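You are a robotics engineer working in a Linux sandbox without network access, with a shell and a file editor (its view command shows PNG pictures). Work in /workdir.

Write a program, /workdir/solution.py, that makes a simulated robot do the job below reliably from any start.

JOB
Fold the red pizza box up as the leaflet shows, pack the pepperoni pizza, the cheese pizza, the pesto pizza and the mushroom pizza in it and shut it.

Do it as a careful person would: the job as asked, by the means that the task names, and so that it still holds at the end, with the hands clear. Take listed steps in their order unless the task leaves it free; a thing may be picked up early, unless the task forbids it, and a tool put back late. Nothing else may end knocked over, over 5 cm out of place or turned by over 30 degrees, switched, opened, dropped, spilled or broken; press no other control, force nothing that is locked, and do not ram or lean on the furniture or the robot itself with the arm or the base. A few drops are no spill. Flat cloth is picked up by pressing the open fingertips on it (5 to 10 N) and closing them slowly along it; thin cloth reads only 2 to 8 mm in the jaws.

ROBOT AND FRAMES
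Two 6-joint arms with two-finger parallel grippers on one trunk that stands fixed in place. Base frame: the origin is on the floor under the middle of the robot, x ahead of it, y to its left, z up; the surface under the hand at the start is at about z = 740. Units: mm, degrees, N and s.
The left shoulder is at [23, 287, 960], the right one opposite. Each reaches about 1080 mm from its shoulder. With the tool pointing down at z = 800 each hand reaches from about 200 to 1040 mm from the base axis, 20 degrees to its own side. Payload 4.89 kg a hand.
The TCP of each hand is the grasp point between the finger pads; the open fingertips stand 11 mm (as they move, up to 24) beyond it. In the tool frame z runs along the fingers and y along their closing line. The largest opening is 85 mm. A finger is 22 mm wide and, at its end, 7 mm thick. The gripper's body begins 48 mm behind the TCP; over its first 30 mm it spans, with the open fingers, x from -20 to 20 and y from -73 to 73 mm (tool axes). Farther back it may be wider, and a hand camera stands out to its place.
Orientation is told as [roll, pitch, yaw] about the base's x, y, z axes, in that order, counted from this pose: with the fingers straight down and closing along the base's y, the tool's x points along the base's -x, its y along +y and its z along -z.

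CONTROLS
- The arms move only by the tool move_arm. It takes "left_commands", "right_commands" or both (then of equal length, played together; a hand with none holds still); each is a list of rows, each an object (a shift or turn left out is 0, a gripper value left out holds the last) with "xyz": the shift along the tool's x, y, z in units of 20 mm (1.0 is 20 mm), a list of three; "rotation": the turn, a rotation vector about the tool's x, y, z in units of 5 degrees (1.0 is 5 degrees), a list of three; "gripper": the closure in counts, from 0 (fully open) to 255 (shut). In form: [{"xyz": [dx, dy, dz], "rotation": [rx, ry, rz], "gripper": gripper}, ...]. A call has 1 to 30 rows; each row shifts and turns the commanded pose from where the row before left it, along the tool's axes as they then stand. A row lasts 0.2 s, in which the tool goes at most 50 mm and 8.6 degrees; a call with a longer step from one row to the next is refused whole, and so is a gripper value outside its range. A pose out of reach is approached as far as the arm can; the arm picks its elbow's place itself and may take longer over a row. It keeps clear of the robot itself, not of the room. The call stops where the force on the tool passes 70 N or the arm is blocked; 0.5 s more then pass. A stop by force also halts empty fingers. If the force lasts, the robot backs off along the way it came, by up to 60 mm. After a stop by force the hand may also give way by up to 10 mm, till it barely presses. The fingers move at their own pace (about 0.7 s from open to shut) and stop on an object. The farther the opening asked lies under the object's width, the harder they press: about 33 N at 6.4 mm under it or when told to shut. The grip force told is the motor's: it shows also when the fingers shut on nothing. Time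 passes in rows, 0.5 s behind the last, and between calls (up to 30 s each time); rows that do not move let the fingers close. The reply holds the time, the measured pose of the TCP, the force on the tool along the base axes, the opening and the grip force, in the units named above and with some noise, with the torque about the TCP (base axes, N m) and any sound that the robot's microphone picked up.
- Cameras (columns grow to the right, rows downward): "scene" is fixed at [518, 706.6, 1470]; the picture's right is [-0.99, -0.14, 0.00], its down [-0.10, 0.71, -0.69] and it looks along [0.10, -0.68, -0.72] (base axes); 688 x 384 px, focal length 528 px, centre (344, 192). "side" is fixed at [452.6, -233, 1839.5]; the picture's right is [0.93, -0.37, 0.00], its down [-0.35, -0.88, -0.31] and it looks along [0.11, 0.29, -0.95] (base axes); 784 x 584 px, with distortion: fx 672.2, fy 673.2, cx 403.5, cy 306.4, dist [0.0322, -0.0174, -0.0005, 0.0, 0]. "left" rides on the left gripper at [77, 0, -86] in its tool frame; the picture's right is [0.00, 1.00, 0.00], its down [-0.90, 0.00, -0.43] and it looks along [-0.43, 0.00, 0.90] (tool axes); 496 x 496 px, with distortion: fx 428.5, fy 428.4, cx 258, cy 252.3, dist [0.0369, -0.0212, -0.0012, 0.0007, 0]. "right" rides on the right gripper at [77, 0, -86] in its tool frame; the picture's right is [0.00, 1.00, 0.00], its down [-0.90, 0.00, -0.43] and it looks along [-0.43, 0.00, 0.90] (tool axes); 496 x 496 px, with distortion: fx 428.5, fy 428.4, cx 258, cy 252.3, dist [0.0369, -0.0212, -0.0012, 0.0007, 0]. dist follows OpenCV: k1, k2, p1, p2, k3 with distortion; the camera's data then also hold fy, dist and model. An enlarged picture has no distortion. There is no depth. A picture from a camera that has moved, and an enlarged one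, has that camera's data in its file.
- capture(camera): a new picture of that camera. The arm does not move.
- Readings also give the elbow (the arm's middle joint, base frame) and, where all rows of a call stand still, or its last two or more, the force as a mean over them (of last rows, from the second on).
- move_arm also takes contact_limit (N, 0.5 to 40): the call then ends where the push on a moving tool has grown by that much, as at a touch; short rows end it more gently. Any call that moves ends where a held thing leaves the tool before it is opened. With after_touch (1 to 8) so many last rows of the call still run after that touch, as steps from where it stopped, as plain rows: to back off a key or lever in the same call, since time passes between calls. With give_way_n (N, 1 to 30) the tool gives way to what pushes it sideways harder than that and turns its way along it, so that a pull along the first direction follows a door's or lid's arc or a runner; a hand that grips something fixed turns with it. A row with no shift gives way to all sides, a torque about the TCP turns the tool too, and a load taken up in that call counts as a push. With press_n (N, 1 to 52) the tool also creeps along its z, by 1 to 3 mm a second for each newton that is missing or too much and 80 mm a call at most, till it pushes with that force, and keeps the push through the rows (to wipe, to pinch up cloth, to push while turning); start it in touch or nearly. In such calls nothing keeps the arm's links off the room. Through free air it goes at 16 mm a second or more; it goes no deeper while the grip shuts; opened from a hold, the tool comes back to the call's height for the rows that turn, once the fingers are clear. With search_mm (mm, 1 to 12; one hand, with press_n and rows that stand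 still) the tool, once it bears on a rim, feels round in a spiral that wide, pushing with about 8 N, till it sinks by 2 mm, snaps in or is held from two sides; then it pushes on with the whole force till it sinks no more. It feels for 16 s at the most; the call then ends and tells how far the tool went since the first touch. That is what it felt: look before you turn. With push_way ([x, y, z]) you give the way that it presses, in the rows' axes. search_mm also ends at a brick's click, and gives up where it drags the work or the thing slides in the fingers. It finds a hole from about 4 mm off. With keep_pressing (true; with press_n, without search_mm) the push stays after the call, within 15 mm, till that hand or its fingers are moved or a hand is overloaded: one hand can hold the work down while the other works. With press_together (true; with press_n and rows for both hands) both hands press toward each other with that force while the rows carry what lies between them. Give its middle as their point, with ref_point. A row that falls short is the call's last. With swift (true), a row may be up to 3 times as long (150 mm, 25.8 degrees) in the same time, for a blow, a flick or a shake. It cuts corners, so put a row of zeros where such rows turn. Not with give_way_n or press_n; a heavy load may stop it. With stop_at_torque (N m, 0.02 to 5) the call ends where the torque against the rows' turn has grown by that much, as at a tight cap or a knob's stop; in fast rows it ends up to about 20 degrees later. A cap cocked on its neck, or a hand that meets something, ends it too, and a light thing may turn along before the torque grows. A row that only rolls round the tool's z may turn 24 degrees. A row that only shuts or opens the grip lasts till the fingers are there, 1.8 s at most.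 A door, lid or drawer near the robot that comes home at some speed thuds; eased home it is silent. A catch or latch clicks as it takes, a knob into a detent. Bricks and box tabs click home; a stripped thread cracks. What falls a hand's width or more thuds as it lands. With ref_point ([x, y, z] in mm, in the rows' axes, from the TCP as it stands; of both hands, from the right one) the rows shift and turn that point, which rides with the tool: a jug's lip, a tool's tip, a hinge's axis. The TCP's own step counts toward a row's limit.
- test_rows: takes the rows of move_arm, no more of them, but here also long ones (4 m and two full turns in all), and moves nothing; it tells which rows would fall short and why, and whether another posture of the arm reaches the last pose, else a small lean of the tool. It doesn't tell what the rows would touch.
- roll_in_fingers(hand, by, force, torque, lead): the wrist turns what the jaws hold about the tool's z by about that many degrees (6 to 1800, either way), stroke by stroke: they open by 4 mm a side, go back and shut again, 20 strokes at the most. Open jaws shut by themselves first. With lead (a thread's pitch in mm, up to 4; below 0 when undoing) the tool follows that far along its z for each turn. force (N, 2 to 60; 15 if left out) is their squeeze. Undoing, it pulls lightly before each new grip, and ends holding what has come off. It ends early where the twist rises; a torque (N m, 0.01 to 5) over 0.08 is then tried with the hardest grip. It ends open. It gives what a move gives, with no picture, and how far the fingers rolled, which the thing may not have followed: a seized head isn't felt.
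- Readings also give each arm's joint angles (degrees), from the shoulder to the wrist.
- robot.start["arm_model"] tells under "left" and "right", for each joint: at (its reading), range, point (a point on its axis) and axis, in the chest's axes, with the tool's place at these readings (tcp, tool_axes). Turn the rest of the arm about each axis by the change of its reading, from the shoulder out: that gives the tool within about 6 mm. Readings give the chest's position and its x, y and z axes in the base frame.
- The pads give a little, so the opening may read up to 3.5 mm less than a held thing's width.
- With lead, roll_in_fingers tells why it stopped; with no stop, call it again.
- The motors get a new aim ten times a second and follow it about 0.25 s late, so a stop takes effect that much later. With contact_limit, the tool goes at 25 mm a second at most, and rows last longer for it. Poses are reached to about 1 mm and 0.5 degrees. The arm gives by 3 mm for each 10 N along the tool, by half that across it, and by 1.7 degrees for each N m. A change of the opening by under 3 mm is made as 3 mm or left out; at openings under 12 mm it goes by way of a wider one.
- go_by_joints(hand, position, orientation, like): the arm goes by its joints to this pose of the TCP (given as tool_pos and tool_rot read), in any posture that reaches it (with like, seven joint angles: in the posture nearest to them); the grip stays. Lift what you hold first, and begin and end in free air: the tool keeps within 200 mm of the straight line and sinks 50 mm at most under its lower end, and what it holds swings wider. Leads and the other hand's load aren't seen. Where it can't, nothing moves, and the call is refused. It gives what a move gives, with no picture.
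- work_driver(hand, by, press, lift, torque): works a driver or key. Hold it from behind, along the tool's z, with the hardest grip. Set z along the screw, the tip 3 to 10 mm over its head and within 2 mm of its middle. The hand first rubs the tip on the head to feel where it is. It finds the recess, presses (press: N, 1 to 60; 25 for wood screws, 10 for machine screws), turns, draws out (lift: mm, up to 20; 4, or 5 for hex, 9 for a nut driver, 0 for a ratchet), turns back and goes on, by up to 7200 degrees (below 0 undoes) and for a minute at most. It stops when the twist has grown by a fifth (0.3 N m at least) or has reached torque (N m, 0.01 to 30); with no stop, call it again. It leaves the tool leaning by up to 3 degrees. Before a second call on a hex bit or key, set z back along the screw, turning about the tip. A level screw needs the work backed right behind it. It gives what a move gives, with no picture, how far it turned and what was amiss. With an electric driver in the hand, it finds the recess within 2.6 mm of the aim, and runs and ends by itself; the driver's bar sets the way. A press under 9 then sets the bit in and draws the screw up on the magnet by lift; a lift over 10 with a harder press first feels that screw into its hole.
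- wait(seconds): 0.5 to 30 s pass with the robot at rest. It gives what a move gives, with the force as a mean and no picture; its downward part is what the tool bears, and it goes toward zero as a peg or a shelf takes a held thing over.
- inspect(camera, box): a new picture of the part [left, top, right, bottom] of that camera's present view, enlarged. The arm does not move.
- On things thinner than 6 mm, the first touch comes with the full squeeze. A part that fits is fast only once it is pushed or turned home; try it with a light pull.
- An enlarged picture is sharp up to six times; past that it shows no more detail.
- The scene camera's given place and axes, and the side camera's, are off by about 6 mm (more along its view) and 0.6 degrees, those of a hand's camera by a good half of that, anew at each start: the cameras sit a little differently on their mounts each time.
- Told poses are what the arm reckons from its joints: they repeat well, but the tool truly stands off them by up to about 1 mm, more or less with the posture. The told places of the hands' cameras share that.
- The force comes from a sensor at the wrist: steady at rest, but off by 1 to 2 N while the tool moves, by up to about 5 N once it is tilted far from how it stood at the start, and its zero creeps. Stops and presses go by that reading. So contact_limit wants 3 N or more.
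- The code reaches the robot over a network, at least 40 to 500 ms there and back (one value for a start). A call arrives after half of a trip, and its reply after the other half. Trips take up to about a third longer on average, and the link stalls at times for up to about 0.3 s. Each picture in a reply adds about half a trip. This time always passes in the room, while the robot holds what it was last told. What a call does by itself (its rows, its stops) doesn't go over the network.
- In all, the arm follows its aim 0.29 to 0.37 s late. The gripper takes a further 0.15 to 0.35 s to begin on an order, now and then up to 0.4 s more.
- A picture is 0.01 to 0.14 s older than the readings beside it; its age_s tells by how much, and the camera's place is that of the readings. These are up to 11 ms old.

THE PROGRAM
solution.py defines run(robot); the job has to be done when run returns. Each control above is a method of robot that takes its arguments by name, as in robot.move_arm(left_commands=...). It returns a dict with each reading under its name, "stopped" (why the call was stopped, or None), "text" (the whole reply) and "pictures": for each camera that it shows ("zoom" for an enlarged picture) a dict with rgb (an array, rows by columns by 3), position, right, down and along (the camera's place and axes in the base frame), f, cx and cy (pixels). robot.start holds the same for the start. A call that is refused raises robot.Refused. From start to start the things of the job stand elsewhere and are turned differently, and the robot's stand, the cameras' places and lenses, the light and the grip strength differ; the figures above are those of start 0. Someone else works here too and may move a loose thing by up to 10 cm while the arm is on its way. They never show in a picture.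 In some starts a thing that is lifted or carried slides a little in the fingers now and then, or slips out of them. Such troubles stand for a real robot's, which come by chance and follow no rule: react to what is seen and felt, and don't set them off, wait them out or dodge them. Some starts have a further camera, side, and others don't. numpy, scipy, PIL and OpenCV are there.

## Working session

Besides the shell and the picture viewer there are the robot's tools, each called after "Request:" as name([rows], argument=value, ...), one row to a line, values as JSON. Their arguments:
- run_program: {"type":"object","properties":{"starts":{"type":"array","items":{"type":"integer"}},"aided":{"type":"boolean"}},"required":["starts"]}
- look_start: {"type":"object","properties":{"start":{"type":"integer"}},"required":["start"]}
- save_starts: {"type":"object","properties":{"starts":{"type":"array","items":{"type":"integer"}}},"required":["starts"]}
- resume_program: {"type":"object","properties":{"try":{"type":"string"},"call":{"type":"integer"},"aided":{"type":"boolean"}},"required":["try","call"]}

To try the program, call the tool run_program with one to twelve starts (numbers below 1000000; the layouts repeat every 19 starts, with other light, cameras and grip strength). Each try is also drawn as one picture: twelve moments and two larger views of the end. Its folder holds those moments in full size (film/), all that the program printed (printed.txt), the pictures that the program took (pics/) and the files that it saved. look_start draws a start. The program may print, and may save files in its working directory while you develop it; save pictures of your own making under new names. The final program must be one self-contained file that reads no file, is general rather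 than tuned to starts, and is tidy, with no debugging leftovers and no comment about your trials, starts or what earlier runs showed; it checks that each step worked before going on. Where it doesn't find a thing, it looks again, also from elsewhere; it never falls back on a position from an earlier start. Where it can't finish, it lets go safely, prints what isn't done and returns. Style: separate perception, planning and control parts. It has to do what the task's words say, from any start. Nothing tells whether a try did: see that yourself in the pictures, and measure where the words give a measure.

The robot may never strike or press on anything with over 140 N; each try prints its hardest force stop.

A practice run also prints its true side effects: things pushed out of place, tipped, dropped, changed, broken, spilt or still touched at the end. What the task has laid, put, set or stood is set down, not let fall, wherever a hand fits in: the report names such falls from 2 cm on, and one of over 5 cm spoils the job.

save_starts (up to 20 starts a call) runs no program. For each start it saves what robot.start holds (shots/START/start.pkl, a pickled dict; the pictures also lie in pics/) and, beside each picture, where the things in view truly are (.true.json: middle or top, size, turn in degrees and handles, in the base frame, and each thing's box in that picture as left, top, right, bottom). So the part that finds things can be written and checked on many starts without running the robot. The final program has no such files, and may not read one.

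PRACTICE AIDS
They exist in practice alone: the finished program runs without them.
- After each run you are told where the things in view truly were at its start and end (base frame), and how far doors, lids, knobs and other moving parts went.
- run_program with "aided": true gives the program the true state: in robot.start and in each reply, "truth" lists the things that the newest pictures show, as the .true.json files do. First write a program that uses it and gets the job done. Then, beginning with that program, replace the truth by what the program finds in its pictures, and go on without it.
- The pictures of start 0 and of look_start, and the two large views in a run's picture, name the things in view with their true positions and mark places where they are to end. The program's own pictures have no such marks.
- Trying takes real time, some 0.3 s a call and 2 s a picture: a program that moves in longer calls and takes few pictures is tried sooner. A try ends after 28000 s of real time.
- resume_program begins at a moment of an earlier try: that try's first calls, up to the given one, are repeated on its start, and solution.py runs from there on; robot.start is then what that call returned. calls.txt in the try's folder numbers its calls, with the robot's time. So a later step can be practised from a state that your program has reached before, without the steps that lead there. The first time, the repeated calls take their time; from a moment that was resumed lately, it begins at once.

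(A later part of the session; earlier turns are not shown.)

```bash
cd /workdir; cat dev/m2.py
```

```text
def backlift(b,h='left',N=10,r=95,A=42):
    c=(-11,0,24)
    lean=lambda a: np.clip((r*cs(a)[1]-1)*1.8,0,35)
    P=lambda x,a: b.at((x,86.7+r*cs(a)[0],r*cs(a)[1]-.5),ry(-lean(a))@R0,c)
    R=R0
    st=lambda t: b.st(t,h,c)
    def X():
        p,Q=b.pose(h); return (b.B.T@(p+Q@c-b.C))[0]
    b.go(h,[(*b.at((-113,86.7+r,120),R,c),255),b.at((-113,86.7+r,10),R,c)]); st('free')
    b.go(h,[b.at((-113,86.7+r,-3),R,c)],contact_limit=3); st('touch')
    b.go(h,[P(-109,0),P(-109+N/2.5,0)]+H,step=4); st('near')
    x=-109+N/2.5
    for a0 in (0,6,12,18,24,30,36,42,48):
        b.go(h,[P(x+a*.15,a) for a in np.arange(a0+3,a0+7,3)]+H); st(a0+6)
    b.take(b.r.wait(seconds=2)); x=X()
    b.go(h,[P(x,44),P(x,34),P(x,26),P(-125,26)]+H); st('off')
def backraise(b,h='left',A=100):
    R=rx(-45)@rz(-90)@R0; c=(-11,0,24)
    P=lambda r,a: b.at((0,88+r*cs(a)[0],r*cs(a)[1]),R,c)
    st=lambda t: b.st(t,h,c)
    b.go(h,[b.at((-150,250,200),R0),P(270,30),P(260,6),P(215,6)]+H); st('under')
    for a0 in (6,30,54):
        b.go(h,[P(215,a) for a in np.arange(a0+6,a0+25,6)]+H); st(a0+24)
    b.go(h,[P(215,a) for a in (84,88)]+H); st(88)
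    b.go(h,[P(215,a) for a in (92,96,A)]+H); st(A)
    b.take(b.r.wait(seconds=6)); st('held')
    b.go(h,[P(215,a) for a in np.arange(A,40,-8)]+[P(215,42),P(290,42)]+H); st('off')
def lidframe(psi):
    c,s=cs(psi); e=np.array([0,c,s]); n=np.array([0,-s,c])
    return np.array([0,86.7,1.3])+40.9*e,e,n
def wingpose(b,sx,psi,X,N,s,th,w,ref,tilt=0):
    "ref: (t,c) of the reference point from the tool's middle"
    O,e,n=lidframe(psi); Xh=np.array([sx,0,0.]); ct,st_=cs(th)
    c=ct*Xh+st_*n; t=st_*Xh-ct*n
    R=np.column_stack([np.cross(c,e),-c,-e])
    k=R.T@(ref[0]*t+ref[1]*c)+[0,0,tipz(w)]
    return (*b.at(O+(77+X)*Xh+N*n+s*e,rx(-tilt)@R,k),gr(w))
def wing1(b,sx,h='left',psi=44,A=100,r=24):
    P=lambda a,s,w,r=r: wingpose(b,sx,psi,r*cs(a)[0],r*cs(a)[1],s,90+a,w,(0,0))
    st=lambda t: b.st(t,h)
    b.go(h,[P(0,230,70),P(0,124,70)]+H); st('in')
    p=P(0,126,3); b.go(h,[(p[0],p[1],255)]+H+H+H); st('shut')
    for a0,a1 in((0,35),(35,70),(70,A)):
        b.go(h,[P(a,126,3)[:2] for a in np.linspace(a0,a1,6)[1:]]+H); st(a1)
    b.take(b.r.wait(seconds=3))
    b.go(h,[P(a,126,3)[:2] for a in np.arange(A,59,-7)]+[P(58,126,24)]+H+H); st('open')
    b.go(h,[P(58,170,24),P(58,190,24,60)]+H); st('out')
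def wing2(b,sx,h='left',psi=44,d=27,u=9,W=12):
    s=128;T=8
    P=lambda X,N,th,w,psi=psi,s=s: wingpose(b,sx,psi,X,N,s,th,w,(-11,-w/2),T)
    st=lambda t: b.st(t,h)
    b.go(h,[P(30,-20,40,72,s=190),P(30,-20,40,72),P(-d,-20,40,72)]+H); st('in')
    ps=psi+5
    b.go(h,[P(-d,-1.3,40,72,ps)]+H); st('carry')
    for a in (55,70,85,100,115,130):
        c,s_=cs(a); D=np.array([31*c+1.3*s_+d,31*s_-1.3*c+1.3]); L=np.linalg.norm(D)
        w=np.sqrt(L*L-u*u); th=min(90,np.degrees(np.arctan2(D[1],D[0])+np.arcsin(u/L)))
        b.go(h,[P(-d,-1.3,th,w,ps)]+H+H); st((a,round(th),round(w)))
    for w in (20,16,W):
        b.go(h,[P(-d,-1.3,90,w,ps)]+H+H); st(w)
    b.take(b.r.wait(seconds=8)); st('held')
    b.go(h,[P(-d,-1.3,90,w,ps) for w in (20,30,40,50)]+H+[P(-d,-10,90,66),P(40,-10,90,66),P(40,-10,90,66,s=200)]+H); st('out')
def flappose(b,psi,S,N,th,w,side):
    O,e,n=lidframe(psi); ct,st_=cs(th)
    c=ct*e+st_*n; t=st_*e-ct*n
    R=np.column_stack([np.cross(c,t),-c,-t])
    k=R.T@(side*w/2*c)+[0,0,tipz(w)]
    return (*b.at(O+(163+S)*e+N*n,R,k),gr(w))
def flap1(b,h='left',psi=43,A=100,r=9):
    P=lambda a,w,r=r,up=0: flappose(b,psi-8*a/90+up,r*cs(a)[0],r*cs(a)[1],90+a,w,0)
    st=lambda t: b.st(t,h)
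    b.go(h,[P(0,70,70),P(0,70)]+H); st('in')
    p=P(0,3); b.go(h,[(p[0],p[1],255)]+H+H+H); st('shut')
    for a0,a1 in((0,35),(35,70),(70,A)):
        b.go(h,[P(a,3)[:2] for a in np.linspace(a0,a1,6)[1:]]+H); st(a1)
    b.take(b.r.wait(seconds=3))
    b.go(h,[P(a,3,up=(A-a)*.3)[:2] for a in np.arange(A,58,-7)]+[P(56,3,up=14)[:2],P(56,3,up=5)[:2],P(56,30,up=5)]+H+H); st('open')
    b.go(h,[P(56,30,80,5)]+H); st('out')
def flap2(b,h='left',psi=43,d=38,u=13,W=13):
    P=lambda S,N,th,w,psi: flappose(b,psi,S,N,th,w,-1)
    st=lambda t: b.st(t,h)
    b.go(h,[P(70,-20,85,80,psi),P(-d,-20,85,80,psi)]+H); st('in')
    ps=84
    b.go(h,[P(-d,-1.3,max(36,85-1.2*(q-psi)),80,q) for q in np.linspace(psi,ps,8)]+H); st('carry')
    for a in (56,70,85,100,115,130,142):
        c,s_=cs(a); D=np.array([32*c+1.3*s_+d,32*s_-1.3*c+1.3]); L=np.linalg.norm(D)
        th=min(90,np.degrees(np.arctan2(D[1],D[0])+np.arcsin(u/L))); w=D@cs(th)
        b.go(h,[P(-d,-1.3,th,w,ps)]+H+H); st((a,round(th),round(w)))
    for w in (17,W):
        b.go(h,[P(-d,-1.3,90,w,ps)]+H+H); st(w)
    b.take(b.r.wait(seconds=8)); st('held')
    b.go(h,[P(-d,-1.3,90,w,ps) for w in (20,30,40,50)]+H+[P(-d,-1.3,90,66,q) for q in np.linspace(ps,psi,7)]+[P(-d,-12,90,66,psi),P(50,-12,90,66,psi)]+H); st('out')

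def drag(b,dx,dyaw,h='right'):
    p,R=b.at((0,-83,22),R0)
    b.go(h,[(p+[0,0,120],R,gr(40)),(p,R)]+H+[(None,None,255)]+H+H+H)
    Q=rz(dyaw); q=b.C+dx+Q@(p-b.C)
    b.go(h,[(q,Q@R,255,15)]+H+[(None,None,gr(40))]+H+H+[(q+[0,0,120],None)])
def fronthold(b,h='right',F=15):
    R=rx(18)@rz(90)@R0
    k=np.array([0,0,24.])
    P=lambda y,z: b.at((0,y,z),R,k)
    b.go(h,[(*P(-110,110),255),P(-87.8,52)]+H); F0[h]=b.force(h)
    b.go(h,[P(-87.8,35)],contact_limit=4); b.st('touch',h,k)
    b.go(h,[(b.cmd[h][0]-give(b,h)@[0,0,F-3],None)]+H+H); b.st('load',h,k)
    Q=b.cmd[h][1]; b.go(h,H+H,press_n=F,keep_pressing=True,push_way=(Q.T@[0,0,-1.]).tolist()); b.st('kept',h,k)
def shut(b,h='left',s=148):
    R=rx(-45)@rz(-90)@R0
    def P(psi,off=1.3):
        c,s_=cs(psi); e=np.array([0,c,s_]); n=np.array([0,-s_,c])
        O=np.array([0,86.7,1.3])+40.9*(e if psi<90 else np.array([0,0,1.]))
        k=np.array([0,0,24.]); k[0]=11*np.clip((R.T@n)[0]*5,-1,1)
        return b.at(O+s*e-off*n,R,k)
    st=lambda t: b.st(t,h)
    p=P(34); b.go(h,[(p[0]+b.B@[0,60,60],R,255),p]+H); st('in')
    for a0,a1 in((34,90),(90,120),(120,135),(135,150),(150,162),(162,168),(168,174),(174,178),(178,180),(180,182)):
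        r=b.go(h,[P(a) for a in np.linspace(a0,a1,int((a1-a0)/5)+2)[1:]]+H); st(a1)
    b.take(b.r.wait(seconds=8)); st('held')
    for a in (178,172,160,145,130):
        b.go(h,[P(a)]+H); st(a)
def pack(b,name,spot,h='right',W=49):
    c=np.array(b.truth[name]['centre'],float); c[2]=747.5
    R=b.B@rz(45)@R0
    T=lambda p,w: np.array(p)+[0,0,tipz(w)]
    b.go(h,[(T(c+[0,0,90],66),R,gr(68)),(T(c,52),R)]+H); log('down',b.force(h))
    for w in (56,W):
        r=b.go(h,[(None,None,gr(w))]+H+H); log(w,r[h+'_grip_width'],r[h+'_grasp_force'],b.force(h))
    q=b.C+b.B@np.array([spot[0],spot[1],5.1])
    r=b.go(h,[(T(c+[0,0,44],52),R),(T(q+[0,0,46],52),R),(T(q+[0,0,4],52),R)]+H); log('over',r[h+'_grip_width'],r[h+'_grasp_force'],b.force(h),b.truth[name]['centre'])
    r=b.go(h,[(T(q-[0,0,3],52),R)],contact_limit=3); log(b.pose(h)[0]-T(q,52))
    b.go(h,[(None,None,gr(64))]+H+H+[(T(q+[0,0,90],52),R)])

def close(b):
    h='left'; R=rx(-45)@rz(-90)@R0
    def P(psi,s,off=1.3):
        c,s_=cs(psi); e=np.array([0,c,s_]); n=np.array([0,-s_,c])
        O=np.array([0,86.7,1.3])+40.9*(e if psi<90 else np.array([0,0,1.]))
        k=np.array([0,0,24.]); k[0]=11*np.clip((R.T@n)[0]*5,-1,1)
        return b.at(O+s*e-off*n,R,k)
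    st=lambda t: b.st(t,h)
    p=P(34,148); b.go(h,[(p[0]+b.B@[0,60,60],R,255),p]+H); st('in')
    S=lambda a: np.interp(a,[95,145],[148,85])
    for a0,a1 in((34,90),(90,120),(120,150)):
        r=b.go(h,[P(a,S(a)) for a in np.linspace(a0,a1,int((a1-a0)/5)+2)[1:]]+H); st(a1)
    h='right'; b.sync(h)
    b.go(h,[(b.cmd[h][0]+[0,0,12],None,255,5)]); b.sync(h)
    O=np.array([0,86.7,42.2])
    ax=lambda f:(np.array([0,-cs(f)[0],cs(f)[1]]),np.array([0,-cs(f)[1],-cs(f)[0]]))
    def U(f,s,w,t=8,up=0):
        e,n=ax(f); return (*b.at(O+s*e-(1.3+up)*n,rx(t)@R0,(0,w/2,tipz(w))),gr(w))
    def L(f,a,w=50,r=18,dy=0):
        e,n=ax(f); c,s_=cs(a); u,v=r*c+1.3*s_,r*s_-1.3*c
        t=np.degrees(np.arcsin((v+1.3)/w))-f
        return (*b.at(O+(163+u)*e+v*n+[0,dy,0],rx(t)@R0,(0,-w/2,tipz(w))),gr(w))
    b.go(h,[b.at((0,-135,110),rx(18)@rz(90)@R0),b.at((0,-125,170),rx(18)@rz(90)@R0),U(30,128,85,up=50),U(30,128,85,up=5),U(24,128,85)]+H); st('U')
    Q=rx(-20)@rz(-90)@R0; k=(-11,0,24)
    b.go('left',[P(150,85,30),b.at((0,110,80),Q,k),b.at((0,100,33),Q,k)])
    b.go(h,[U(19,128,85),U(14,128,85)]+H); st('U14')
    b.go('left',[b.at((0,88.3,33),Q,k)]+H,step=5); b.st('stop','left',k)
    b.go(h,[U(14,128,w,5) for w in (75,66,58)]+H+[L(14,56)]+H); st('L')
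    kk=(0,-25,tipz(50))
    for a in (70,85,100):
        b.go(h,[L(14,a-7,dy=(a-56)*.1),L(14,a,dy=(a-56)*.13)]+H); b.st(a,h,kk)
    b.cap('left','l1')
    for f in (12,10,8):
        b.go(h,[L(f,100,dy=6)]+H); b.st(f,h,kk)
    b.go(h,[L(8,100,dy=0),L(8,85),U(8,135,64,0)]+H); st('free')
    for f in (5,2,0,-1,-2,-3):
        b.go(h,[U(f,135,64,-6)]+H); b.st(f,h,(0,32,tipz(64)))
    b.take(b.r.wait(seconds=3))
    b.go(h,[U(0,135,64,-6,up=80)]+H); st('up')
    b.go('left',[b.at((0,100,33),Q,k),b.at((0,140,120),Q,k)]); st('up')
    for i in range(3): b.take(b.r.wait(seconds=20)); st('wait')
```

Request:
run_program(starts=[0,1,2,3,4,5,6,7,8,9], aided=true)

```text
start 0: the program ran to its end; ended at 48 s after 26 calls; force stops 0; side effects: none; picture: runs/043_start0/film.png
truly, at the start (base frame, mm): red pizza box middle [496.0, 100.0, 741.0], turned -105.0 degrees; pepperoni pizza middle [626.0, -300.0, 753.0], turned 74.0 degrees; red pizza box inside top [498.0, 99.0, 743.0], turned -105.0 degrees; cheese pizza middle [650.0, -216.0, 753.0], turned 114.0 degrees; pesto pizza middle [541.0, -276.0, 753.0], turned 154.0 degrees; mushroom pizza middle [566.0, -191.0, 753.0], turned -166.0 degrees; red pizza box left back ear middle [626.0, 170.0, 741.0], turned to 0.0 degrees (shut 90.0, open 0.0); red pizza box back wall middle [600.0, 72.0, 741.0], turned to -0.0 degrees (shut 90.0, open 0.0); red pizza box left lid wing middle [725.0, 133.0, 741.0], turned to 0.0 degrees (shut 90.0, open 0.0); red pizza box lid middle [698.0, 45.0, 741.0], turned to 0.0 degrees (shut 90.0, open 0.0); red pizza box left side middle [523.0, 198.0, 741.0], turned to 0.0 degrees (shut 90.0, open 0.0); red pizza box right back ear middle [572.0, -27.0, 741.0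], turned to 0.0 degrees (shut 90.0, open 0.0); red pizza box right lid wing middle [676.0, -45.0, 741.0], turned to 0.0 degrees (shut 90.0, open 0.0); red pizza box lid flap middle [792.0, 19.0, 741.0], turned to 0.0 degrees (shut 90.0, open 0.0); red pizza box right side middle [469.0, 1.0, 741.0], turned to 0.0 degrees (shut 90.0, open 0.0); pizza project tray middle [596.0, -246.0, 748.0], turned 74.0 degrees
truly, at the end (base frame, mm): red pizza box middle [496.0, 100.0, 741.0], turned -105.0 degrees; pepperoni pizza middle [626.0, -300.0, 753.0], turned 74.0 degrees; red pizza box inside top [498.0, 99.0, 743.0], turned -105.0 degrees; cheese pizza middle [650.0, -216.0, 753.0], turned 114.0 degrees; pesto pizza middle [541.0, -276.0, 753.0], turned 154.0 degrees; mushroom pizza middle [566.0, -191.0, 753.0], turned -166.0 degrees; pizza project tray middle [596.0, -246.0, 748.0], turned 74.0 degrees; red pizza box right back ear middle [572.0, -27.0, 741.0], turned to 0.0 degrees (shut 90.0, open 0.0); red pizza box right lid wing middle [676.0, -45.0, 741.0], turned to 0.0 degrees (shut 90.0, open 0.0); red pizza box right side middle [469.0, 1.0, 741.0], turned to 0.0 degrees (shut 90.0, open 0.0); red pizza box back wall middle [600.0, 72.0, 741.0], turned to -0.0 degrees (shut 90.0, open 0.0); red pizza box lid middle [698.0, 45.0, 741.0], turned to 0.0 degrees (shut 90.0, open 0.0); red pizza box right front ear middle [364.0, 30.0, 741.0], turned to -0.0 degrees (shut 90.0, open 0.0); red pizza box lid flap middle [792.0, 19.0, 741.0], turned to 0.0 degrees (shut 90.0, open 0.0); red pizza box left lid wing middle [725.0, 133.0, 741.0], turned to 0.0 degrees (shut 90.0, open 0.0); red pizza box front wall middle [393.0, 128.0, 741.0], turned to -0.0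 degrees (shut 90.0, open 0.0)
truly, parts that move: red pizza box left back ear turns from 90 (shut) to 0 (open) degrees: 0 at the start, 0 to 0 on the way, 0 at the end; red pizza box back wall turns from 90 (shut) to 0 (open) degrees: -0 at the start, -0 to -0 on the way, -0 at the end; red pizza box left lid wing turns from 90 (shut) to 0 (open) degrees: 0 at the start, 0 to 0 on the way, 0 at the end; red pizza box lid turns from 90 (shut) to 0 (open) degrees: 0 at the start, 0 to 0 on the way, 0 at the end; red pizza box left side turns from 90 (shut) to 0 (open) degrees: 0 at the start, 0 to 0 on the way, 0 at the end; red pizza box right back ear turns from 90 (shut) to 0 (open) degrees: 0 at the start, 0 to 0 on the way, 0 at the end; red pizza box right lid wing turns from 90 (shut) to 0 (open) degrees: 0 at the start, 0 to 0 on the way, 0 at the end; red pizza box lid flap turns from 90 (shut) to 0 (open) degrees: 0 at the start, 0 to 0 on the way, 0 at the end

start 1: the program ran to its end; ended at 48 s after 26 calls; force stops 0; side effects: none; picture: runs/043_start1/film.png
truly, at the start (base frame, mm): red pizza box middle [525.0, 74.0, 741.0], turned -31.0 degrees; pepperoni pizza middle [573.0, -289.0, 753.0], turned 37.0 degrees; red pizza box inside top [526.0, 75.0, 743.0], turned -31.0 degrees; cheese pizza middle [643.0, -236.0, 753.0], turned 77.0 degrees; pesto pizza middle [520.0, -219.0, 753.0], turned 117.0 degrees; mushroom pizza middle [590.0, -166.0, 753.0], turned 157.0 degrees; red pizza box right side middle [613.0, 22.0, 741.0], turned to 0.0 degrees (shut 90.0, open 0.0); red pizza box right back ear middle [667.0, 114.0, 741.0], turned to 0.0 degrees (shut 90.0, open 0.0); red pizza box back wall middle [580.0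, 166.0, 741.0], turned to -0.0 degrees (shut 90.0, open 0.0); red pizza box right front ear middle [558.0, -72.0, 741.0], turned to -0.0 degrees (shut 90.0, open 0.0); red pizza box front wall middle [471.0, -18.0, 741.0], turned to -0.0 degrees (shut 90.0, open 0.0); red pizza box right lid wing middle [713.0, 209.0, 741.0], turned to 0.0 degrees (shut 90.0, open 0.0); red pizza box wall top middle [458.0, -39.0, 741.0], turned to -0.0 degrees (shut 90.0, open 0.0); red pizza box left side middle [437.0, 126.0, 741.0], turned to 0.0 degrees (shut 90.0, open 0.0); red pizza box lid middle [632.0, 254.0, 741.0], turned to 0.0 degrees (shut 90.0, open 0.0); red pizza box left back ear middle [492.0, 218.0, 741.0], turned to 0.0 degrees (shut 90.0, open 0.0)
truly, at the end (base frame, mm): red pizza box middle [525.0, 74.0, 741.0], turned -31.0 degrees; pepperoni pizza middle [573.0, -289.0, 753.0], turned 37.0 degrees; red pizza box inside top [526.0, 75.0, 743.0], turned -31.0 degrees; cheese pizza middle [643.0, -236.0, 753.0], turned 77.0 degrees; pesto pizza middle [520.0, -219.0, 753.0], turned 117.0 degrees; mushroom pizza middle [590.0, -166.0, 753.0], turned 157.0 degrees; pizza project tray middle [581.0, -227.0, 748.0], turned 37.0 degrees; red pizza box right front ear middle [558.0, -72.0, 741.0], turned to -0.0 degrees (shut 90.0, open 0.0); red pizza box inner wall middle [447.0, -59.0, 741.0], turned to 0.0 degrees (shut 90.0, open 0.0); red pizza box wall top middle [458.0, -39.0, 741.0], turned to -0.0 degrees (shut 90.0, open 0.0); red pizza box right side middle [613.0, 22.0, 741.0], turned to 0.0 degrees (shut 90.0, open 0.0); red pizza box front wall middle [471.0, -18.0, 741.0], turned to -0.0 degrees (shut 90.0, open 0.0); red pizza box left front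 ear middle [382.0, 32.0, 741.0], turned to -0.0 degrees (shut 90.0, open 0.0); red pizza box right back ear middle [667.0, 114.0, 741.0], turned to 0.0 degrees (shut 90.0, open 0.0); red pizza box left side middle [437.0, 126.0, 741.0], turned to 0.0 degrees (shut 90.0, open 0.0); red pizza box back wall middle [580.0, 166.0, 741.0], turned to -0.0 degrees (shut 90.0, open 0.0)
truly, parts that move: red pizza box right side turns from 90 (shut) to 0 (open) degrees: 0 at the start, 0 to 0 on the way, 0 at the end; red pizza box right back ear turns from 90 (shut) to 0 (open) degrees: 0 at the start, 0 to 0 on the way, 0 at the end; red pizza box back wall turns from 90 (shut) to 0 (open) degrees: -0 at the start, -0 to -0 on the way, -0 at the end; red pizza box right front ear turns from 90 (shut) to 0 (open) degrees: -0 at the start, -0 to -0 on the way, -0 at the end; red pizza box front wall turns from 90 (shut) to 0 (open) degrees: -0 at the start, -0 to -0 on the way, -0 at the end; red pizza box right lid wing turns from 90 (shut) to 0 (open) degrees: 0 at the start, 0 to 0 on the way, 0 at the end; red pizza box wall top turns from 90 (shut) to 0 (open) degrees: -0 at the start, -0 to -0 on the way, -0 at the end; red pizza box left side turns from 90 (shut) to 0 (open) degrees: 0 at the start, 0 to 0 on the way, 0 at the end
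STOP out of reach ['right hand out of reach, approached as far as the arm can: row 10 (row 10: joint 3 at its end (1 is at the shoulder); short by 10.0 mm and 5.0 degrees)']

start 2: the program ran to its end; ended at 43 s after 26 calls; force stops 0; side effects: none; picture: runs/043_start2/film.png
truly, at the start (base frame, mm): red pizza box middle [475.0, -31.0, 741.0], turned -51.0 degrees; pepperoni pizza middle [450.0, -464.0, 753.0], turned 18.0 degrees; red pizza box inside top [476.0, -30.0, 743.0], turned -51.0 degrees; cheese pizza middle [534.0, -438.0, 753.0], turned 58.0 degrees; pesto pizza middle [423.0, -381.0, 753.0], turned 98.0 degrees; mushroom pizza middle [507.0, -354.0, 753.0], turned 138.0 degrees; red pizza box back wall middle [558.0, 37.0, 741.0], turned to -0.0 degrees (shut 90.0, open 0.0); red pizza box right back ear middle [622.0, -43.0, 741.0], turned to 0.0 degrees (shut 90.0, open 0.0); pizza project tray middle [479.0, -409.0, 748.0], turned 18.0 degrees; red pizza box right side middle [539.0, -110.0, 741.0], turned to 0.0 degrees (shut 90.0, open 0.0); red pizza box lid middle [637.0, 101.0, 741.0], turned to 0.0 degrees (shut 90.0, open 0.0); red pizza box left back ear middle [493.0, 116.0, 741.0], turned to 0.0 degrees (shut 90.0, open 0.0); red pizza box right lid wing middle [698.0, 31.0, 741.0], turned to 0.0 degrees (shut 90.0, open 0.0); red pizza box left side middle [410.0, 49.0, 741.0], turned to 0.0 degrees (shut 90.0, open 0.0); red pizza box left lid wing middle [581.0, 175.0, 741.0], turned to 0.0 degrees (shut 90.0, open 0.0); red pizza box front wall middle [391.0, -98.0, 741.0], turned to -0.0 degrees (shut 90.0, open 0.0)
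truly, at the end (base frame, mm): red pizza box middle [475.0, -31.0, 741.0], turned -51.0 degrees; pepperoni pizza middle [450.0, -464.0, 753.0], turned 18.0 degrees; red pizza box inside top [476.0, -30.0, 743.0], turned -51.0 degrees; cheese pizza middle [534.0, -438.0, 753.0], turned 58.0 degrees; pesto pizza middle [423.0, -381.0, 753.0], turned 98.0 degrees; mushroom pizza middle [507.0, -354.0, 753.0], turned 138.0 degrees; pizza project tray middle [479.0, -409.0, 748.0], turned 18.0 degrees; red pizza box right front ear middle [455.0, -178.0, 741.0], turned to -0.0 degrees (shut 90.0, open 0.0); red pizza box right side middle [539.0, -110.0, 741.0], turned to 0.0 degrees (shut 90.0, open 0.0); red pizza box inner wall middle [355.0, -128.0, 741.0], turned to 0.0 degrees (shut 90.0, open 0.0); red pizza box wall top middle [373.0, -113.0, 741.0], turned to -0.0 degrees (shut 90.0, open 0.0); red pizza box front wall middle [391.0, -98.0, 741.0], turned to -0.0 degrees (shut 90.0, open 0.0); red pizza box right back ear middle [622.0, -43.0, 741.0], turned to 0.0 degrees (shut 90.0, open 0.0); red pizza box left front ear middle [326.0, -20.0, 741.0], turned to -0.0 degrees (shut 90.0, open 0.0); red pizza box back wall middle [558.0, 37.0, 741.0], turned to -0.0 degrees (shut 90.0, open 0.0); red pizza box left side middle [410.0, 49.0, 741.0], turned to 0.0 degrees (shut 90.0, open 0.0)
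truly, parts that move: red pizza box back wall turns from 90 (shut) to 0 (open) degrees: -0 at the start, -0 to -0 on the way, -0 at the end; red pizza box right back ear turns from 90 (shut) to 0 (open) degrees: 0 at the start, 0 to 0 on the way, 0 at the end; red pizza box right side turns from 90 (shut) to 0 (open) degrees: 0 at the start, 0 to 0 on the way, 0 at the end; red pizza box lid turns from 90 (shut) to 0 (open) degrees: 0 at the start, 0 to 0 on the way, 0 at the end; red pizza box left back ear turns from 90 (shut) to 0 (open) degrees: 0 at the start, 0 to 0 on the way, 0 at the end; red pizza box right lid wing turns from 90 (shut) to 0 (open) degrees: 0 at the start, 0 to 0 on the way, 0 at the end; red pizza box left side turns from 90 (shut) to 0 (open) degrees: 0 at the start, 0 to 0 on the way, 0 at the end; red pizza box left lid wing turns from 90 (shut) to 0 (open) degrees: 0 at the start, 0 to 0 on the way, 0 at the end

start 3: the program ran to its end; ended at 42 s after 26 calls; force stops 0; side effects: none; picture: runs/043_start3/film.png
truly, at the start (base frame, mm): red pizza box middle [708.0, 80.0, 741.0], turned -15.0 degrees; pepperoni pizza middle [803.0, -313.0, 753.0], turned 124.0 degrees; red pizza box inside top [709.0, 81.0, 743.0], turned -15.0 degrees; cheese pizza middle [755.0, -239.0, 753.0], turned 164.0 degrees; pesto pizza middle [730.0, -361.0, 753.0], turned -156.0 degrees; mushroom pizza middle [681.0, -288.0, 753.0], turned -116.0 degrees; red pizza box left side middle [609.0, 106.0, 741.0], turned to 0.0 degrees (shut 90.0, open 0.0); red pizza box left back ear middle [637.0, 209.0, 741.0], turned to 0.0 degrees (shut 90.0, open 0.0); red pizza box left front ear middle [582.0, 1.0, 741.0], turned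 to -0.0 degrees (shut 90.0, open 0.0); pizza project tray middle [742.0, -300.0, 748.0], turned 124.0 degrees; red pizza box back wall middle [736.0, 183.0, 741.0], turned to -0.0 degrees (shut 90.0, open 0.0); red pizza box front wall middle [681.0, -24.0, 741.0], turned to -0.0 degrees (shut 90.0, open 0.0); red pizza box left lid wing middle [673.0, 308.0, 741.0], turned to 0.0 degrees (shut 90.0, open 0.0); red pizza box wall top middle [674.0, -47.0, 741.0], turned to -0.0 degrees (shut 90.0, open 0.0); red pizza box inner wall middle [668.0, -70.0, 741.0], turned to 0.0 degrees (shut 90.0, open 0.0); red pizza box lid middle [762.0, 282.0, 741.0], turned to 0.0 degrees (shut 90.0, open 0.0)
truly, at the end (base frame, mm): red pizza box middle [708.0, 80.0, 741.0], turned -15.0 degrees; pepperoni pizza middle [803.0, -313.0, 753.0], turned 124.0 degrees; red pizza box inside top [709.0, 81.0, 743.0], turned -15.0 degrees; cheese pizza middle [755.0, -239.0, 753.0], turned 164.0 degrees; pesto pizza middle [730.0, -361.0, 753.0], turned -156.0 degrees; mushroom pizza middle [681.0, -288.0, 753.0], turned -116.0 degrees; pizza project tray middle [742.0, -300.0, 748.0], turned 124.0 degrees; red pizza box inner wall middle [668.0, -70.0, 741.0], turned to 0.0 degrees (shut 90.0, open 0.0); red pizza box wall top middle [674.0, -47.0, 741.0], turned to -0.0 degrees (shut 90.0, open 0.0); red pizza box right front ear middle [779.0, -52.0, 741.0], turned to -0.0 degrees (shut 90.0, open 0.0); red pizza box front wall middle [681.0, -24.0, 741.0], turned to -0.0 degrees (shut 90.0, open 0.0); red pizza box left front ear middle [582.0, 1.0, 741.0], turned to -0.0 degrees (shut 90.0, open 0.0); red pizza box right side middle [807.0, 53.0, 741.0], turned to 0.0 degrees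 (shut 90.0, open 0.0); red pizza box left side middle [609.0, 106.0, 741.0], turned to 0.0 degrees (shut 90.0, open 0.0); red pizza box left lid wing middle [673.0, 308.0, 741.0], turned to 0.0 degrees (shut 90.0, open 0.0)
truly, parts that move: red pizza box left side turns from 90 (shut) to 0 (open) degrees: 0 at the start, 0 to 0 on the way, 0 at the end; red pizza box left back ear turns from 90 (shut) to 0 (open) degrees: 0 at the start, 0 to 0 on the way, 0 at the end; red pizza box left front ear turns from 90 (shut) to 0 (open) degrees: -0 at the start, -0 to -0 on the way, -0 at the end; red pizza box back wall turns from 90 (shut) to 0 (open) degrees: -0 at the start, -0 to -0 on the way, -0 at the end; red pizza box front wall turns from 90 (shut) to 0 (open) degrees: -0 at the start, -0 to -0 on the way, -0 at the end; red pizza box left lid wing turns from 90 (shut) to 0 (open) degrees: 0 at the start, 0 to 0 on the way, 0 at the end; red pizza box wall top turns from 90 (shut) to 0 (open) degrees: -0 at the start, -0 to -0 on the way, -0 at the end; red pizza box inner wall turns from 90 (shut) to 0 (open) degrees: 0 at the start, 0 to 0 on the way, 0 at the end
STOP out of reach ['left hand out of reach, approached as far as the arm can: row 9 (row 9: joint 3 at its end (1 is at the shoulder); short by 8.0 mm and 3.0 degrees)']
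STOP out of reach ['right hand out of reach, approached as far as the arm can: row 14 (row 14: joint 3 at its end (1 is at the shoulder); short by 19.0 mm and 2.0 degrees)']
STOP out of reach ['right hand out of reach, approached as far as the arm can: row 1 (row 1: joint 3 at its end (1 is at the shoulder); short by 12.0 mm and 5.0 degrees)']

start 4: the program ran to its end; ended at 42 s after 26 calls; force stops 0; side effects: none; picture: runs/043_start4/film.png
truly, at the start (base frame, mm): red pizza box middle [659.0, 80.0, 741.0], turned -84.0 degrees; pepperoni pizza middle [767.0, -308.0, 753.0], turned 42.0 degrees; red pizza box inside top [661.0, 80.0, 743.0], turned -84.0 degrees; cheese pizza middle [833.0, -250.0, 753.0], turned 82.0 degrees; pesto pizza middle [709.0, -243.0, 753.0], turned 122.0 degrees; mushroom pizza middle [774.0, -184.0, 753.0], turned 162.0 degrees; red pizza box left front ear middle [541.0, 170.0, 741.0], turned to -0.0 degrees (shut 90.0, open 0.0); red pizza box left side middle [649.0, 181.0, 741.0], turned to 0.0 degrees (shut 90.0, open 0.0); red pizza box front wall middle [552.0, 69.0, 741.0], turned to -0.0 degrees (shut 90.0, open 0.0); red pizza box wall top middle [529.0, 67.0, 741.0], turned to 0.0 degrees (shut 90.0, open 0.0); red pizza box inner wall middle [505.0, 64.0, 741.0], turned to 0.0 degrees (shut 90.0, open 0.0); pizza project tray middle [771.0, -246.0, 748.0], turned 42.0 degrees; red pizza box left back ear middle [755.0, 191.0, 741.0], turned to 0.0 degrees (shut 90.0, open 0.0); red pizza box right front ear middle [561.0, -33.0, 741.0], turned to -0.0 degrees (shut 90.0, open 0.0); red pizza box right side middle [669.0, -22.0, 741.0], turned to 0.0 degrees (shut 90.0, open 0.0);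 red pizza box back wall middle [766.0, 90.0, 741.0], turned to -0.0 degrees (shut 90.0, open 0.0)
truly, at the end (base frame, mm): red pizza box middle [659.0, 80.0, 741.0], turned -84.0 degrees; pepperoni pizza middle [767.0, -308.0, 753.0], turned 42.0 degrees; red pizza box inside top [661.0, 80.0, 743.0], turned -84.0 degrees; cheese pizza middle [833.0, -250.0, 753.0], turned 82.0 degrees; pesto pizza middle [709.0, -243.0, 753.0], turned 122.0 degrees; mushroom pizza middle [774.0, -184.0, 753.0], turned 162.0 degrees; pizza project tray middle [771.0, -246.0, 748.0], turned 42.0 degrees; red pizza box right back ear middle [775.0, -11.0, 741.0], turned to 0.0 degrees (shut 90.0, open 0.0); red pizza box right side middle [669.0, -22.0, 741.0], turned to 0.0 degrees (shut 90.0, open 0.0); red pizza box right lid wing middle [879.0, 8.0, 741.0], turned to 0.0 degrees (shut 90.0, open 0.0); red pizza box right front ear middle [561.0, -33.0, 741.0], turned to -0.0 degrees (shut 90.0, open 0.0); red pizza box back wall middle [766.0, 90.0, 741.0], turned to -0.0 degrees (shut 90.0, open 0.0); red pizza box lid middle [867.0, 100.0, 741.0], turned to 0.0 degrees (shut 90.0, open 0.0); red pizza box front wall middle [552.0, 69.0, 741.0], turned to -0.0 degrees (shut 90.0, open 0.0); red pizza box lid flap middle [964.0, 110.0, 741.0], turned to 0.0 degrees (shut 90.0, open 0.0); red pizza box wall top middle [529.0, 67.0, 741.0], turned to 0.0 degrees (shut 90.0, open 0.0)
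truly, parts that move: red pizza box left front ear turns from 90 (shut) to 0 (open) degrees: -0 at the start, -0 to -0 on the way, -0 at the end; red pizza box left side turns from 90 (shut) to 0 (open) degrees: 0 at the start, 0 to 0 on the way, 0 at the end; red pizza box front wall turns from 90 (shut) to 0 (open) degrees: -0 at the start, -0 to -0 on the way, -0 at the end; red pizza box wall top turns from 90 (shut) to 0 (open) degrees: 0 at the start, 0 to 0 on the way, 0 at the end; red pizza box inner wall turns from 90 (shut) to 0 (open) degrees: 0 at the start, 0 to 0 on the way, 0 at the end; red pizza box left back ear turns from 90 (shut) to 0 (open) degrees: 0 at the start, 0 to 0 on the way, 0 at the end; red pizza box right front ear turns from 90 (shut) to 0 (open) degrees: -0 at the start, -0 to -0 on the way, -0 at the end; red pizza box right side turns from 90 (shut) to 0 (open) degrees: 0 at the start, 0 to 0 on the way, 0 at the end
STOP out of reach ['left hand out of reach, approached as far as the arm can: row 8 (row 8: joint 3 at its end (1 is at the shoulder); short by 13.0 mm and 7.0 degrees)']
STOP out of reach ['right hand out of reach, approached as far as the arm can: row 13 (row 13: joint 3 at its end (1 is at the shoulder); short by 15.0 mm and 2.0 degrees)']
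STOP out of reach ['right hand out of reach, approached as far as the arm can: row 1 (row 1: joint 3 at its end (1 is at the shoulder); short by 7.0 mm and 3.0 degrees)']

start 5: the program ran to its end; ended at 43 s after 26 calls; force stops 0; side effects: none; picture: runs/043_start5/film.png
truly, at the start (base frame, mm): red pizza box middle [417.0, 113.0, 741.0], turned -33.0 degrees; pepperoni pizza middle [382.0, -188.0, 753.0], turned -86.0 degrees; red pizza box inside top [418.0, 114.0, 743.0], turned -33.0 degrees; cheese pizza middle [388.0, -276.0, 753.0], turned -46.0 degrees; pesto pizza middle [470.0, -183.0, 753.0], turned -6.0 degrees; mushroom pizza middle [476.0, -271.0, 753.0], turned 34.0 degrees; pizza box leaflet middle [858.0, 82.0, 873.0], turned -94.0 degrees; red pizza box right lid wing middle [610.0, 239.0, 741.0], turned to 0.0 degrees (shut 90.0, open 0.0); red pizza box right back ear middle [560.0, 146.0, 741.0], turned to 0.0 degrees (shut 90.0, open 0.0); red pizza box lid middle [531.0, 288.0, 741.0], turned to 0.0 degrees (shut 90.0, open 0.0); red pizza box lid flap middle [585.0, 369.0, 741.0], turned to 0.0 degrees (shut 90.0, open 0.0); red pizza box back wall middle [476.0, 202.0, 741.0], turned to -0.0 degrees (shut 90.0, open 0.0); red pizza box right side middle [502.0, 57.0, 741.0], turned to 0.0 degrees (shut 90.0, open 0.0); red pizza box left lid wing middle [455.0, 341.0, 741.0], turned to 0.0 degrees (shut 90.0, open 0.0); pizza project tray middle [429.0, -229.0, 748.0], turned -86.0 degrees; red pizza box left back ear middle [390.0, 258.0, 741.0], turned to 0.0 degrees (shut 90.0, open 0.0)
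truly, at the end (base frame, mm): red pizza box middle [417.0, 113.0, 741.0], turned -33.0 degrees; pepperoni pizza middle [382.0, -188.0, 753.0], turned -86.0 degrees; red pizza box inside top [418.0, 114.0, 743.0], turned -33.0 degrees; cheese pizza middle [388.0, -276.0, 753.0], turned -46.0 degrees; pesto pizza middle [470.0, -183.0, 753.0], turned -6.0 degrees; mushroom pizza middle [476.0, -271.0, 753.0], turned 34.0 degrees; pizza project tray middle [429.0, -229.0, 748.0], turned -86.0 degrees; red pizza box right front ear middle [443.0, -34.0, 741.0], turned to -0.0 degrees (shut 90.0, open 0.0); red pizza box inner wall middle [332.0, -17.0, 741.0], turned to 0.0 degrees (shut 90.0, open 0.0); red pizza box wall top middle [345.0, 3.0, 741.0], turned to -0.0 degrees (shut 90.0, open 0.0); red pizza box front wall middle [358.0, 23.0, 741.0], turned to -0.0 degrees (shut 90.0, open 0.0); red pizza box right side middle [502.0, 57.0, 741.0], turned to 0.0 degrees (shut 90.0, open 0.0); red pizza box left lid wing middle [455.0, 341.0, 741.0], turned to 0.0 degrees (shut 90.0, open 0.0); red pizza box lid flap middle [585.0, 369.0, 741.0], turned to 0.0 degrees (shut 90.0, open 0.0); red pizza box lid middle [531.0, 288.0, 741.0], turned to 0.0 degrees (shut 90.0, open 0.0); red pizza box left back ear middle [390.0, 258.0, 741.0], turned to 0.0 degrees (shut 90.0, open 0.0)
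truly, parts that move: red pizza box right lid wing turns from 90 (shut) to 0 (open) degrees: 0 at the start, 0 to 0 on the way, 0 at the end; red pizza box right back ear turns from 90 (shut) to 0 (open) degrees: 0 at the start, 0 to 0 on the way, 0 at the end; red pizza box lid turns from 90 (shut) to 0 (open) degrees: 0 at the start, 0 to 0 on the way, 0 at the end; red pizza box lid flap turns from 90 (shut) to 0 (open) degrees: 0 at the start, 0 to 0 on the way, 0 at the end; red pizza box back wall turns from 90 (shut) to 0 (open) degrees: -0 at the start, -0 to -0 on the way, -0 at the end; red pizza box right side turns from 90 (shut) to 0 (open) degrees: 0 at the start, 0 to 0 on the way, 0 at the end; red pizza box left lid wing turns from 90 (shut) to 0 (open) degrees: 0 at the start, 0 to 0 on the way, 0 at the end; red pizza box left back ear turns from 90 (shut) to 0 (open) degrees: 0 at the start, 0 to 0 on the way, 0 at the end

start 6: the program ran to its end; ended at 47 s after 26 calls; force stops 0; side effects: none; picture: runs/043_start6/film.png
truly, at the start (base frame, mm): red pizza box middle [708.0, 99.0, 741.0], turned 46.0 degrees; pepperoni pizza middle [784.0, -296.0, 753.0], turned 158.0 degrees; red pizza box inside top [707.0, 100.0, 743.0], turned 46.0 degrees; cheese pizza middle [702.0, -264.0, 753.0], turned -162.0 degrees; pesto pizza middle [752.0, -378.0, 753.0], turned -121.0 degrees; mushroom pizza middle [670.0, -346.0, 753.0], turned -82.0 degrees; red pizza box left back ear middle [560.0, 101.0, 741.0], turned to 0.0 degrees (shut 90.0, open 0.0); red pizza box left side middle [637.0, 26.0, 741.0], turned to 0.0 degrees (shut 90.0, open 0.0); pizza project tray middle [727.0, -321.0, 748.0], turned 158.0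 degrees; red pizza box back wall middle [631.0, 174.0, 741.0], turned to -0.0 degrees (shut 90.0, open 0.0); red pizza box left lid wing middle [491.0, 181.0, 741.0], turned to 0.0 degrees (shut 90.0, open 0.0); red pizza box left front ear middle [715.0, -50.0, 741.0], turned to -0.0 degrees (shut 90.0, open 0.0); red pizza box lid middle [558.0, 245.0, 741.0], turned to 0.0 degrees (shut 90.0, open 0.0); red pizza box front wall middle [785.0, 24.0, 741.0], turned to -0.0 degrees (shut 90.0, open 0.0); red pizza box wall top middle [802.0, 8.0, 741.0], turned to -0.0 degrees (shut 90.0, open 0.0); red pizza box right back ear middle [703.0, 247.0, 741.0], turned to 0.0 degrees (shut 90.0, open 0.0)
truly, at the end (base frame, mm): red pizza box middle [708.0, 99.0, 741.0], turned 46.0 degrees; pepperoni pizza middle [784.0, -296.0, 753.0], turned 158.0 degrees; red pizza box inside top [707.0, 100.0, 743.0], turned 46.0 degrees; cheese pizza middle [702.0, -264.0, 753.0], turned -162.0 degrees; pesto pizza middle [752.0, -378.0, 753.0], turned -121.0 degrees; mushroom pizza middle [670.0, -346.0, 753.0], turned -82.0 degrees; pizza project tray middle [727.0, -321.0, 748.0], turned 158.0 degrees; red pizza box left front ear middle [715.0, -50.0, 741.0], turned to -0.0 degrees (shut 90.0, open 0.0); red pizza box inner wall middle [819.0, -9.0, 741.0], turned to 0.0 degrees (shut 90.0, open 0.0); red pizza box lid flap middle [488.0, 313.0, 741.0], turned to 0.0 degrees (shut 90.0, open 0.0); red pizza box left side middle [637.0, 26.0, 741.0], turned to 0.0 degrees (shut 90.0, open 0.0); red pizza box wall top middle [802.0, 8.0, 741.0], turned to -0.0 degrees (shut 90.0, open 0.0); red pizza box front wall middle [785.0, 24.0, 741.0], turned to -0.0 degrees (shut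 90.0, open 0.0); red pizza box right lid wing middle [621.0, 314.0, 741.0], turned to 0.0 degrees (shut 90.0, open 0.0); red pizza box lid middle [558.0, 245.0, 741.0], turned to 0.0 degrees (shut 90.0, open 0.0); red pizza box left lid wing middle [491.0, 181.0, 741.0], turned to 0.0 degrees (shut 90.0, open 0.0)
truly, parts that move: red pizza box left back ear turns from 90 (shut) to 0 (open) degrees: 0 at the start, 0 to 0 on the way, 0 at the end; red pizza box left side turns from 90 (shut) to 0 (open) degrees: 0 at the start, 0 to 0 on the way, 0 at the end; red pizza box back wall turns from 90 (shut) to 0 (open) degrees: -0 at the start, -0 to -0 on the way, -0 at the end; red pizza box left lid wing turns from 90 (shut) to 0 (open) degrees: 0 at the start, 0 to 0 on the way, 0 at the end; red pizza box left front ear turns from 90 (shut) to 0 (open) degrees: -0 at the start, -0 to -0 on the way, -0 at the end; red pizza box lid turns from 90 (shut) to 0 (open) degrees: 0 at the start, 0 to 0 on the way, 0 at the end; red pizza box front wall turns from 90 (shut) to 0 (open) degrees: -0 at the start, -0 to -0 on the way, -0 at the end; red pizza box wall top turns from 90 (shut) to 0 (open) degrees: -0 at the start, -0 to -0 on the way, -0 at the end
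STOP out of reach ['right hand out of reach, approached as far as the arm can: row 14 (row 14: joint 3 at its end (1 is at the shoulder); short by 5.0 mm and 1.0 degrees)']
STOP out of reach ['right hand out of reach, approached as far as the arm can: row 2 (row 2: joint 3 at its end (1 is at the shoulder); short by 13.0 mm and 7.0 degrees)']

start 7: the program ran to its end; ended at 53 s after 26 calls; force stops 0; side effects: none; picture: runs/043_start7/film.png
truly, at the start (base frame, mm): red pizza box middle [419.0, 130.0, 741.0], turned -28.0 degrees; pepperoni pizza middle [498.0, -228.0, 753.0], turned -2.0 degrees; red pizza box inside top [420.0, 131.0, 743.0], turned -28.0 degrees; cheese pizza middle [586.0, -231.0, 753.0], turned 38.0 degrees; pesto pizza middle [501.0, -140.0, 753.0], turned 78.0 degrees; mushroom pizza middle [589.0, -143.0, 753.0], turned 118.0 degrees; pizza project tray middle [543.0, -185.0, 748.0], turned -2.0 degrees; red pizza box right back ear middle [559.0, 176.0, 741.0], turned to 0.0 degrees (shut 90.0, open 0.0); red pizza box back wall middle [470.0, 224.0, 741.0], turned to -0.0 degrees (shut 90.0, open 0.0); red pizza box right side middle [509.0, 82.0, 741.0], turned to 0.0 degrees (shut 90.0, open 0.0); red pizza box right lid wing middle [601.0, 273.0, 741.0], turned to 0.0 degrees (shut 90.0, open 0.0); red pizza box lid middle [518.0, 314.0, 741.0], turned to 0.0 degrees (shut 90.0, open 0.0); red pizza box left back ear middle [379.0, 272.0, 741.0], turned to 0.0 degrees (shut 90.0, open 0.0); red pizza box right front ear middle [458.0, -14.0, 741.0], turned to -0.0 degrees (shut 90.0, open 0.0); red pizza box left side middle [329.0, 178.0, 741.0], turned to 0.0 degrees (shut 90.0, open 0.0); red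 pizza box front wall middle [369.0, 35.0, 741.0], turned to -0.0 degrees (shut 90.0, open 0.0)
truly, at the end (base frame, mm): red pizza box middle [419.0, 130.0, 741.0], turned -28.0 degrees; pepperoni pizza middle [498.0, -228.0, 753.0], turned -2.0 degrees; red pizza box inside top [420.0, 131.0, 743.0], turned -28.0 degrees; cheese pizza middle [586.0, -231.0, 753.0], turned 38.0 degrees; pesto pizza middle [501.0, -140.0, 753.0], turned 78.0 degrees; mushroom pizza middle [589.0, -143.0, 753.0], turned 118.0 degrees; pizza project tray middle [543.0, -185.0, 748.0], turned -2.0 degrees; red pizza box right front ear middle [458.0, -14.0, 741.0], turned to -0.0 degrees (shut 90.0, open 0.0); red pizza box right side middle [509.0, 82.0, 741.0], turned to 0.0 degrees (shut 90.0, open 0.0); red pizza box inner wall middle [346.0, -7.0, 741.0], turned to 0.0 degrees (shut 90.0, open 0.0); red pizza box wall top middle [357.0, 14.0, 741.0], turned to -0.0 degrees (shut 90.0, open 0.0); red pizza box front wall middle [369.0, 35.0, 741.0], turned to -0.0 degrees (shut 90.0, open 0.0); pizza box leaflet middle [884.0, 7.0, 873.0], turned -82.0 degrees; red pizza box right back ear middle [559.0, 176.0, 741.0], turned to 0.0 degrees (shut 90.0, open 0.0); red pizza box lid flap middle [564.0, 400.0, 741.0], turned to 0.0 degrees (shut 90.0, open 0.0); red pizza box left lid wing middle [437.0, 360.0, 741.0], turned to 0.0 degrees (shut 90.0, open 0.0)
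truly, parts that move: red pizza box right back ear turns from 90 (shut) to 0 (open) degrees: 0 at the start, 0 to 0 on the way, 0 at the end; red pizza box back wall turns from 90 (shut) to 0 (open) degrees: -0 at the start, -0 to -0 on the way, -0 at the end; red pizza box right side turns from 90 (shut) to 0 (open) degrees: 0 at the start, 0 to 0 on the way, 0 at the end; red pizza box right lid wing turns from 90 (shut) to 0 (open) degrees: 0 at the start, 0 to 0 on the way, 0 at the end; red pizza box lid turns from 90 (shut) to 0 (open) degrees: 0 at the start, 0 to 0 on the way, 0 at the end; red pizza box left back ear turns from 90 (shut) to 0 (open) degrees: 0 at the start, 0 to 0 on the way, 0 at the end; red pizza box right front ear turns from 90 (shut) to 0 (open) degrees: -0 at the start, -0 to -0 on the way, -0 at the end; red pizza box left side turns from 90 (shut) to 0 (open) degrees: 0 at the start, 0 to 0 on the way, 0 at the end

start 8: the program ran to its end; ended at 43 s after 26 calls; force stops 0; side effects: none; picture: runs/043_start8/film.png
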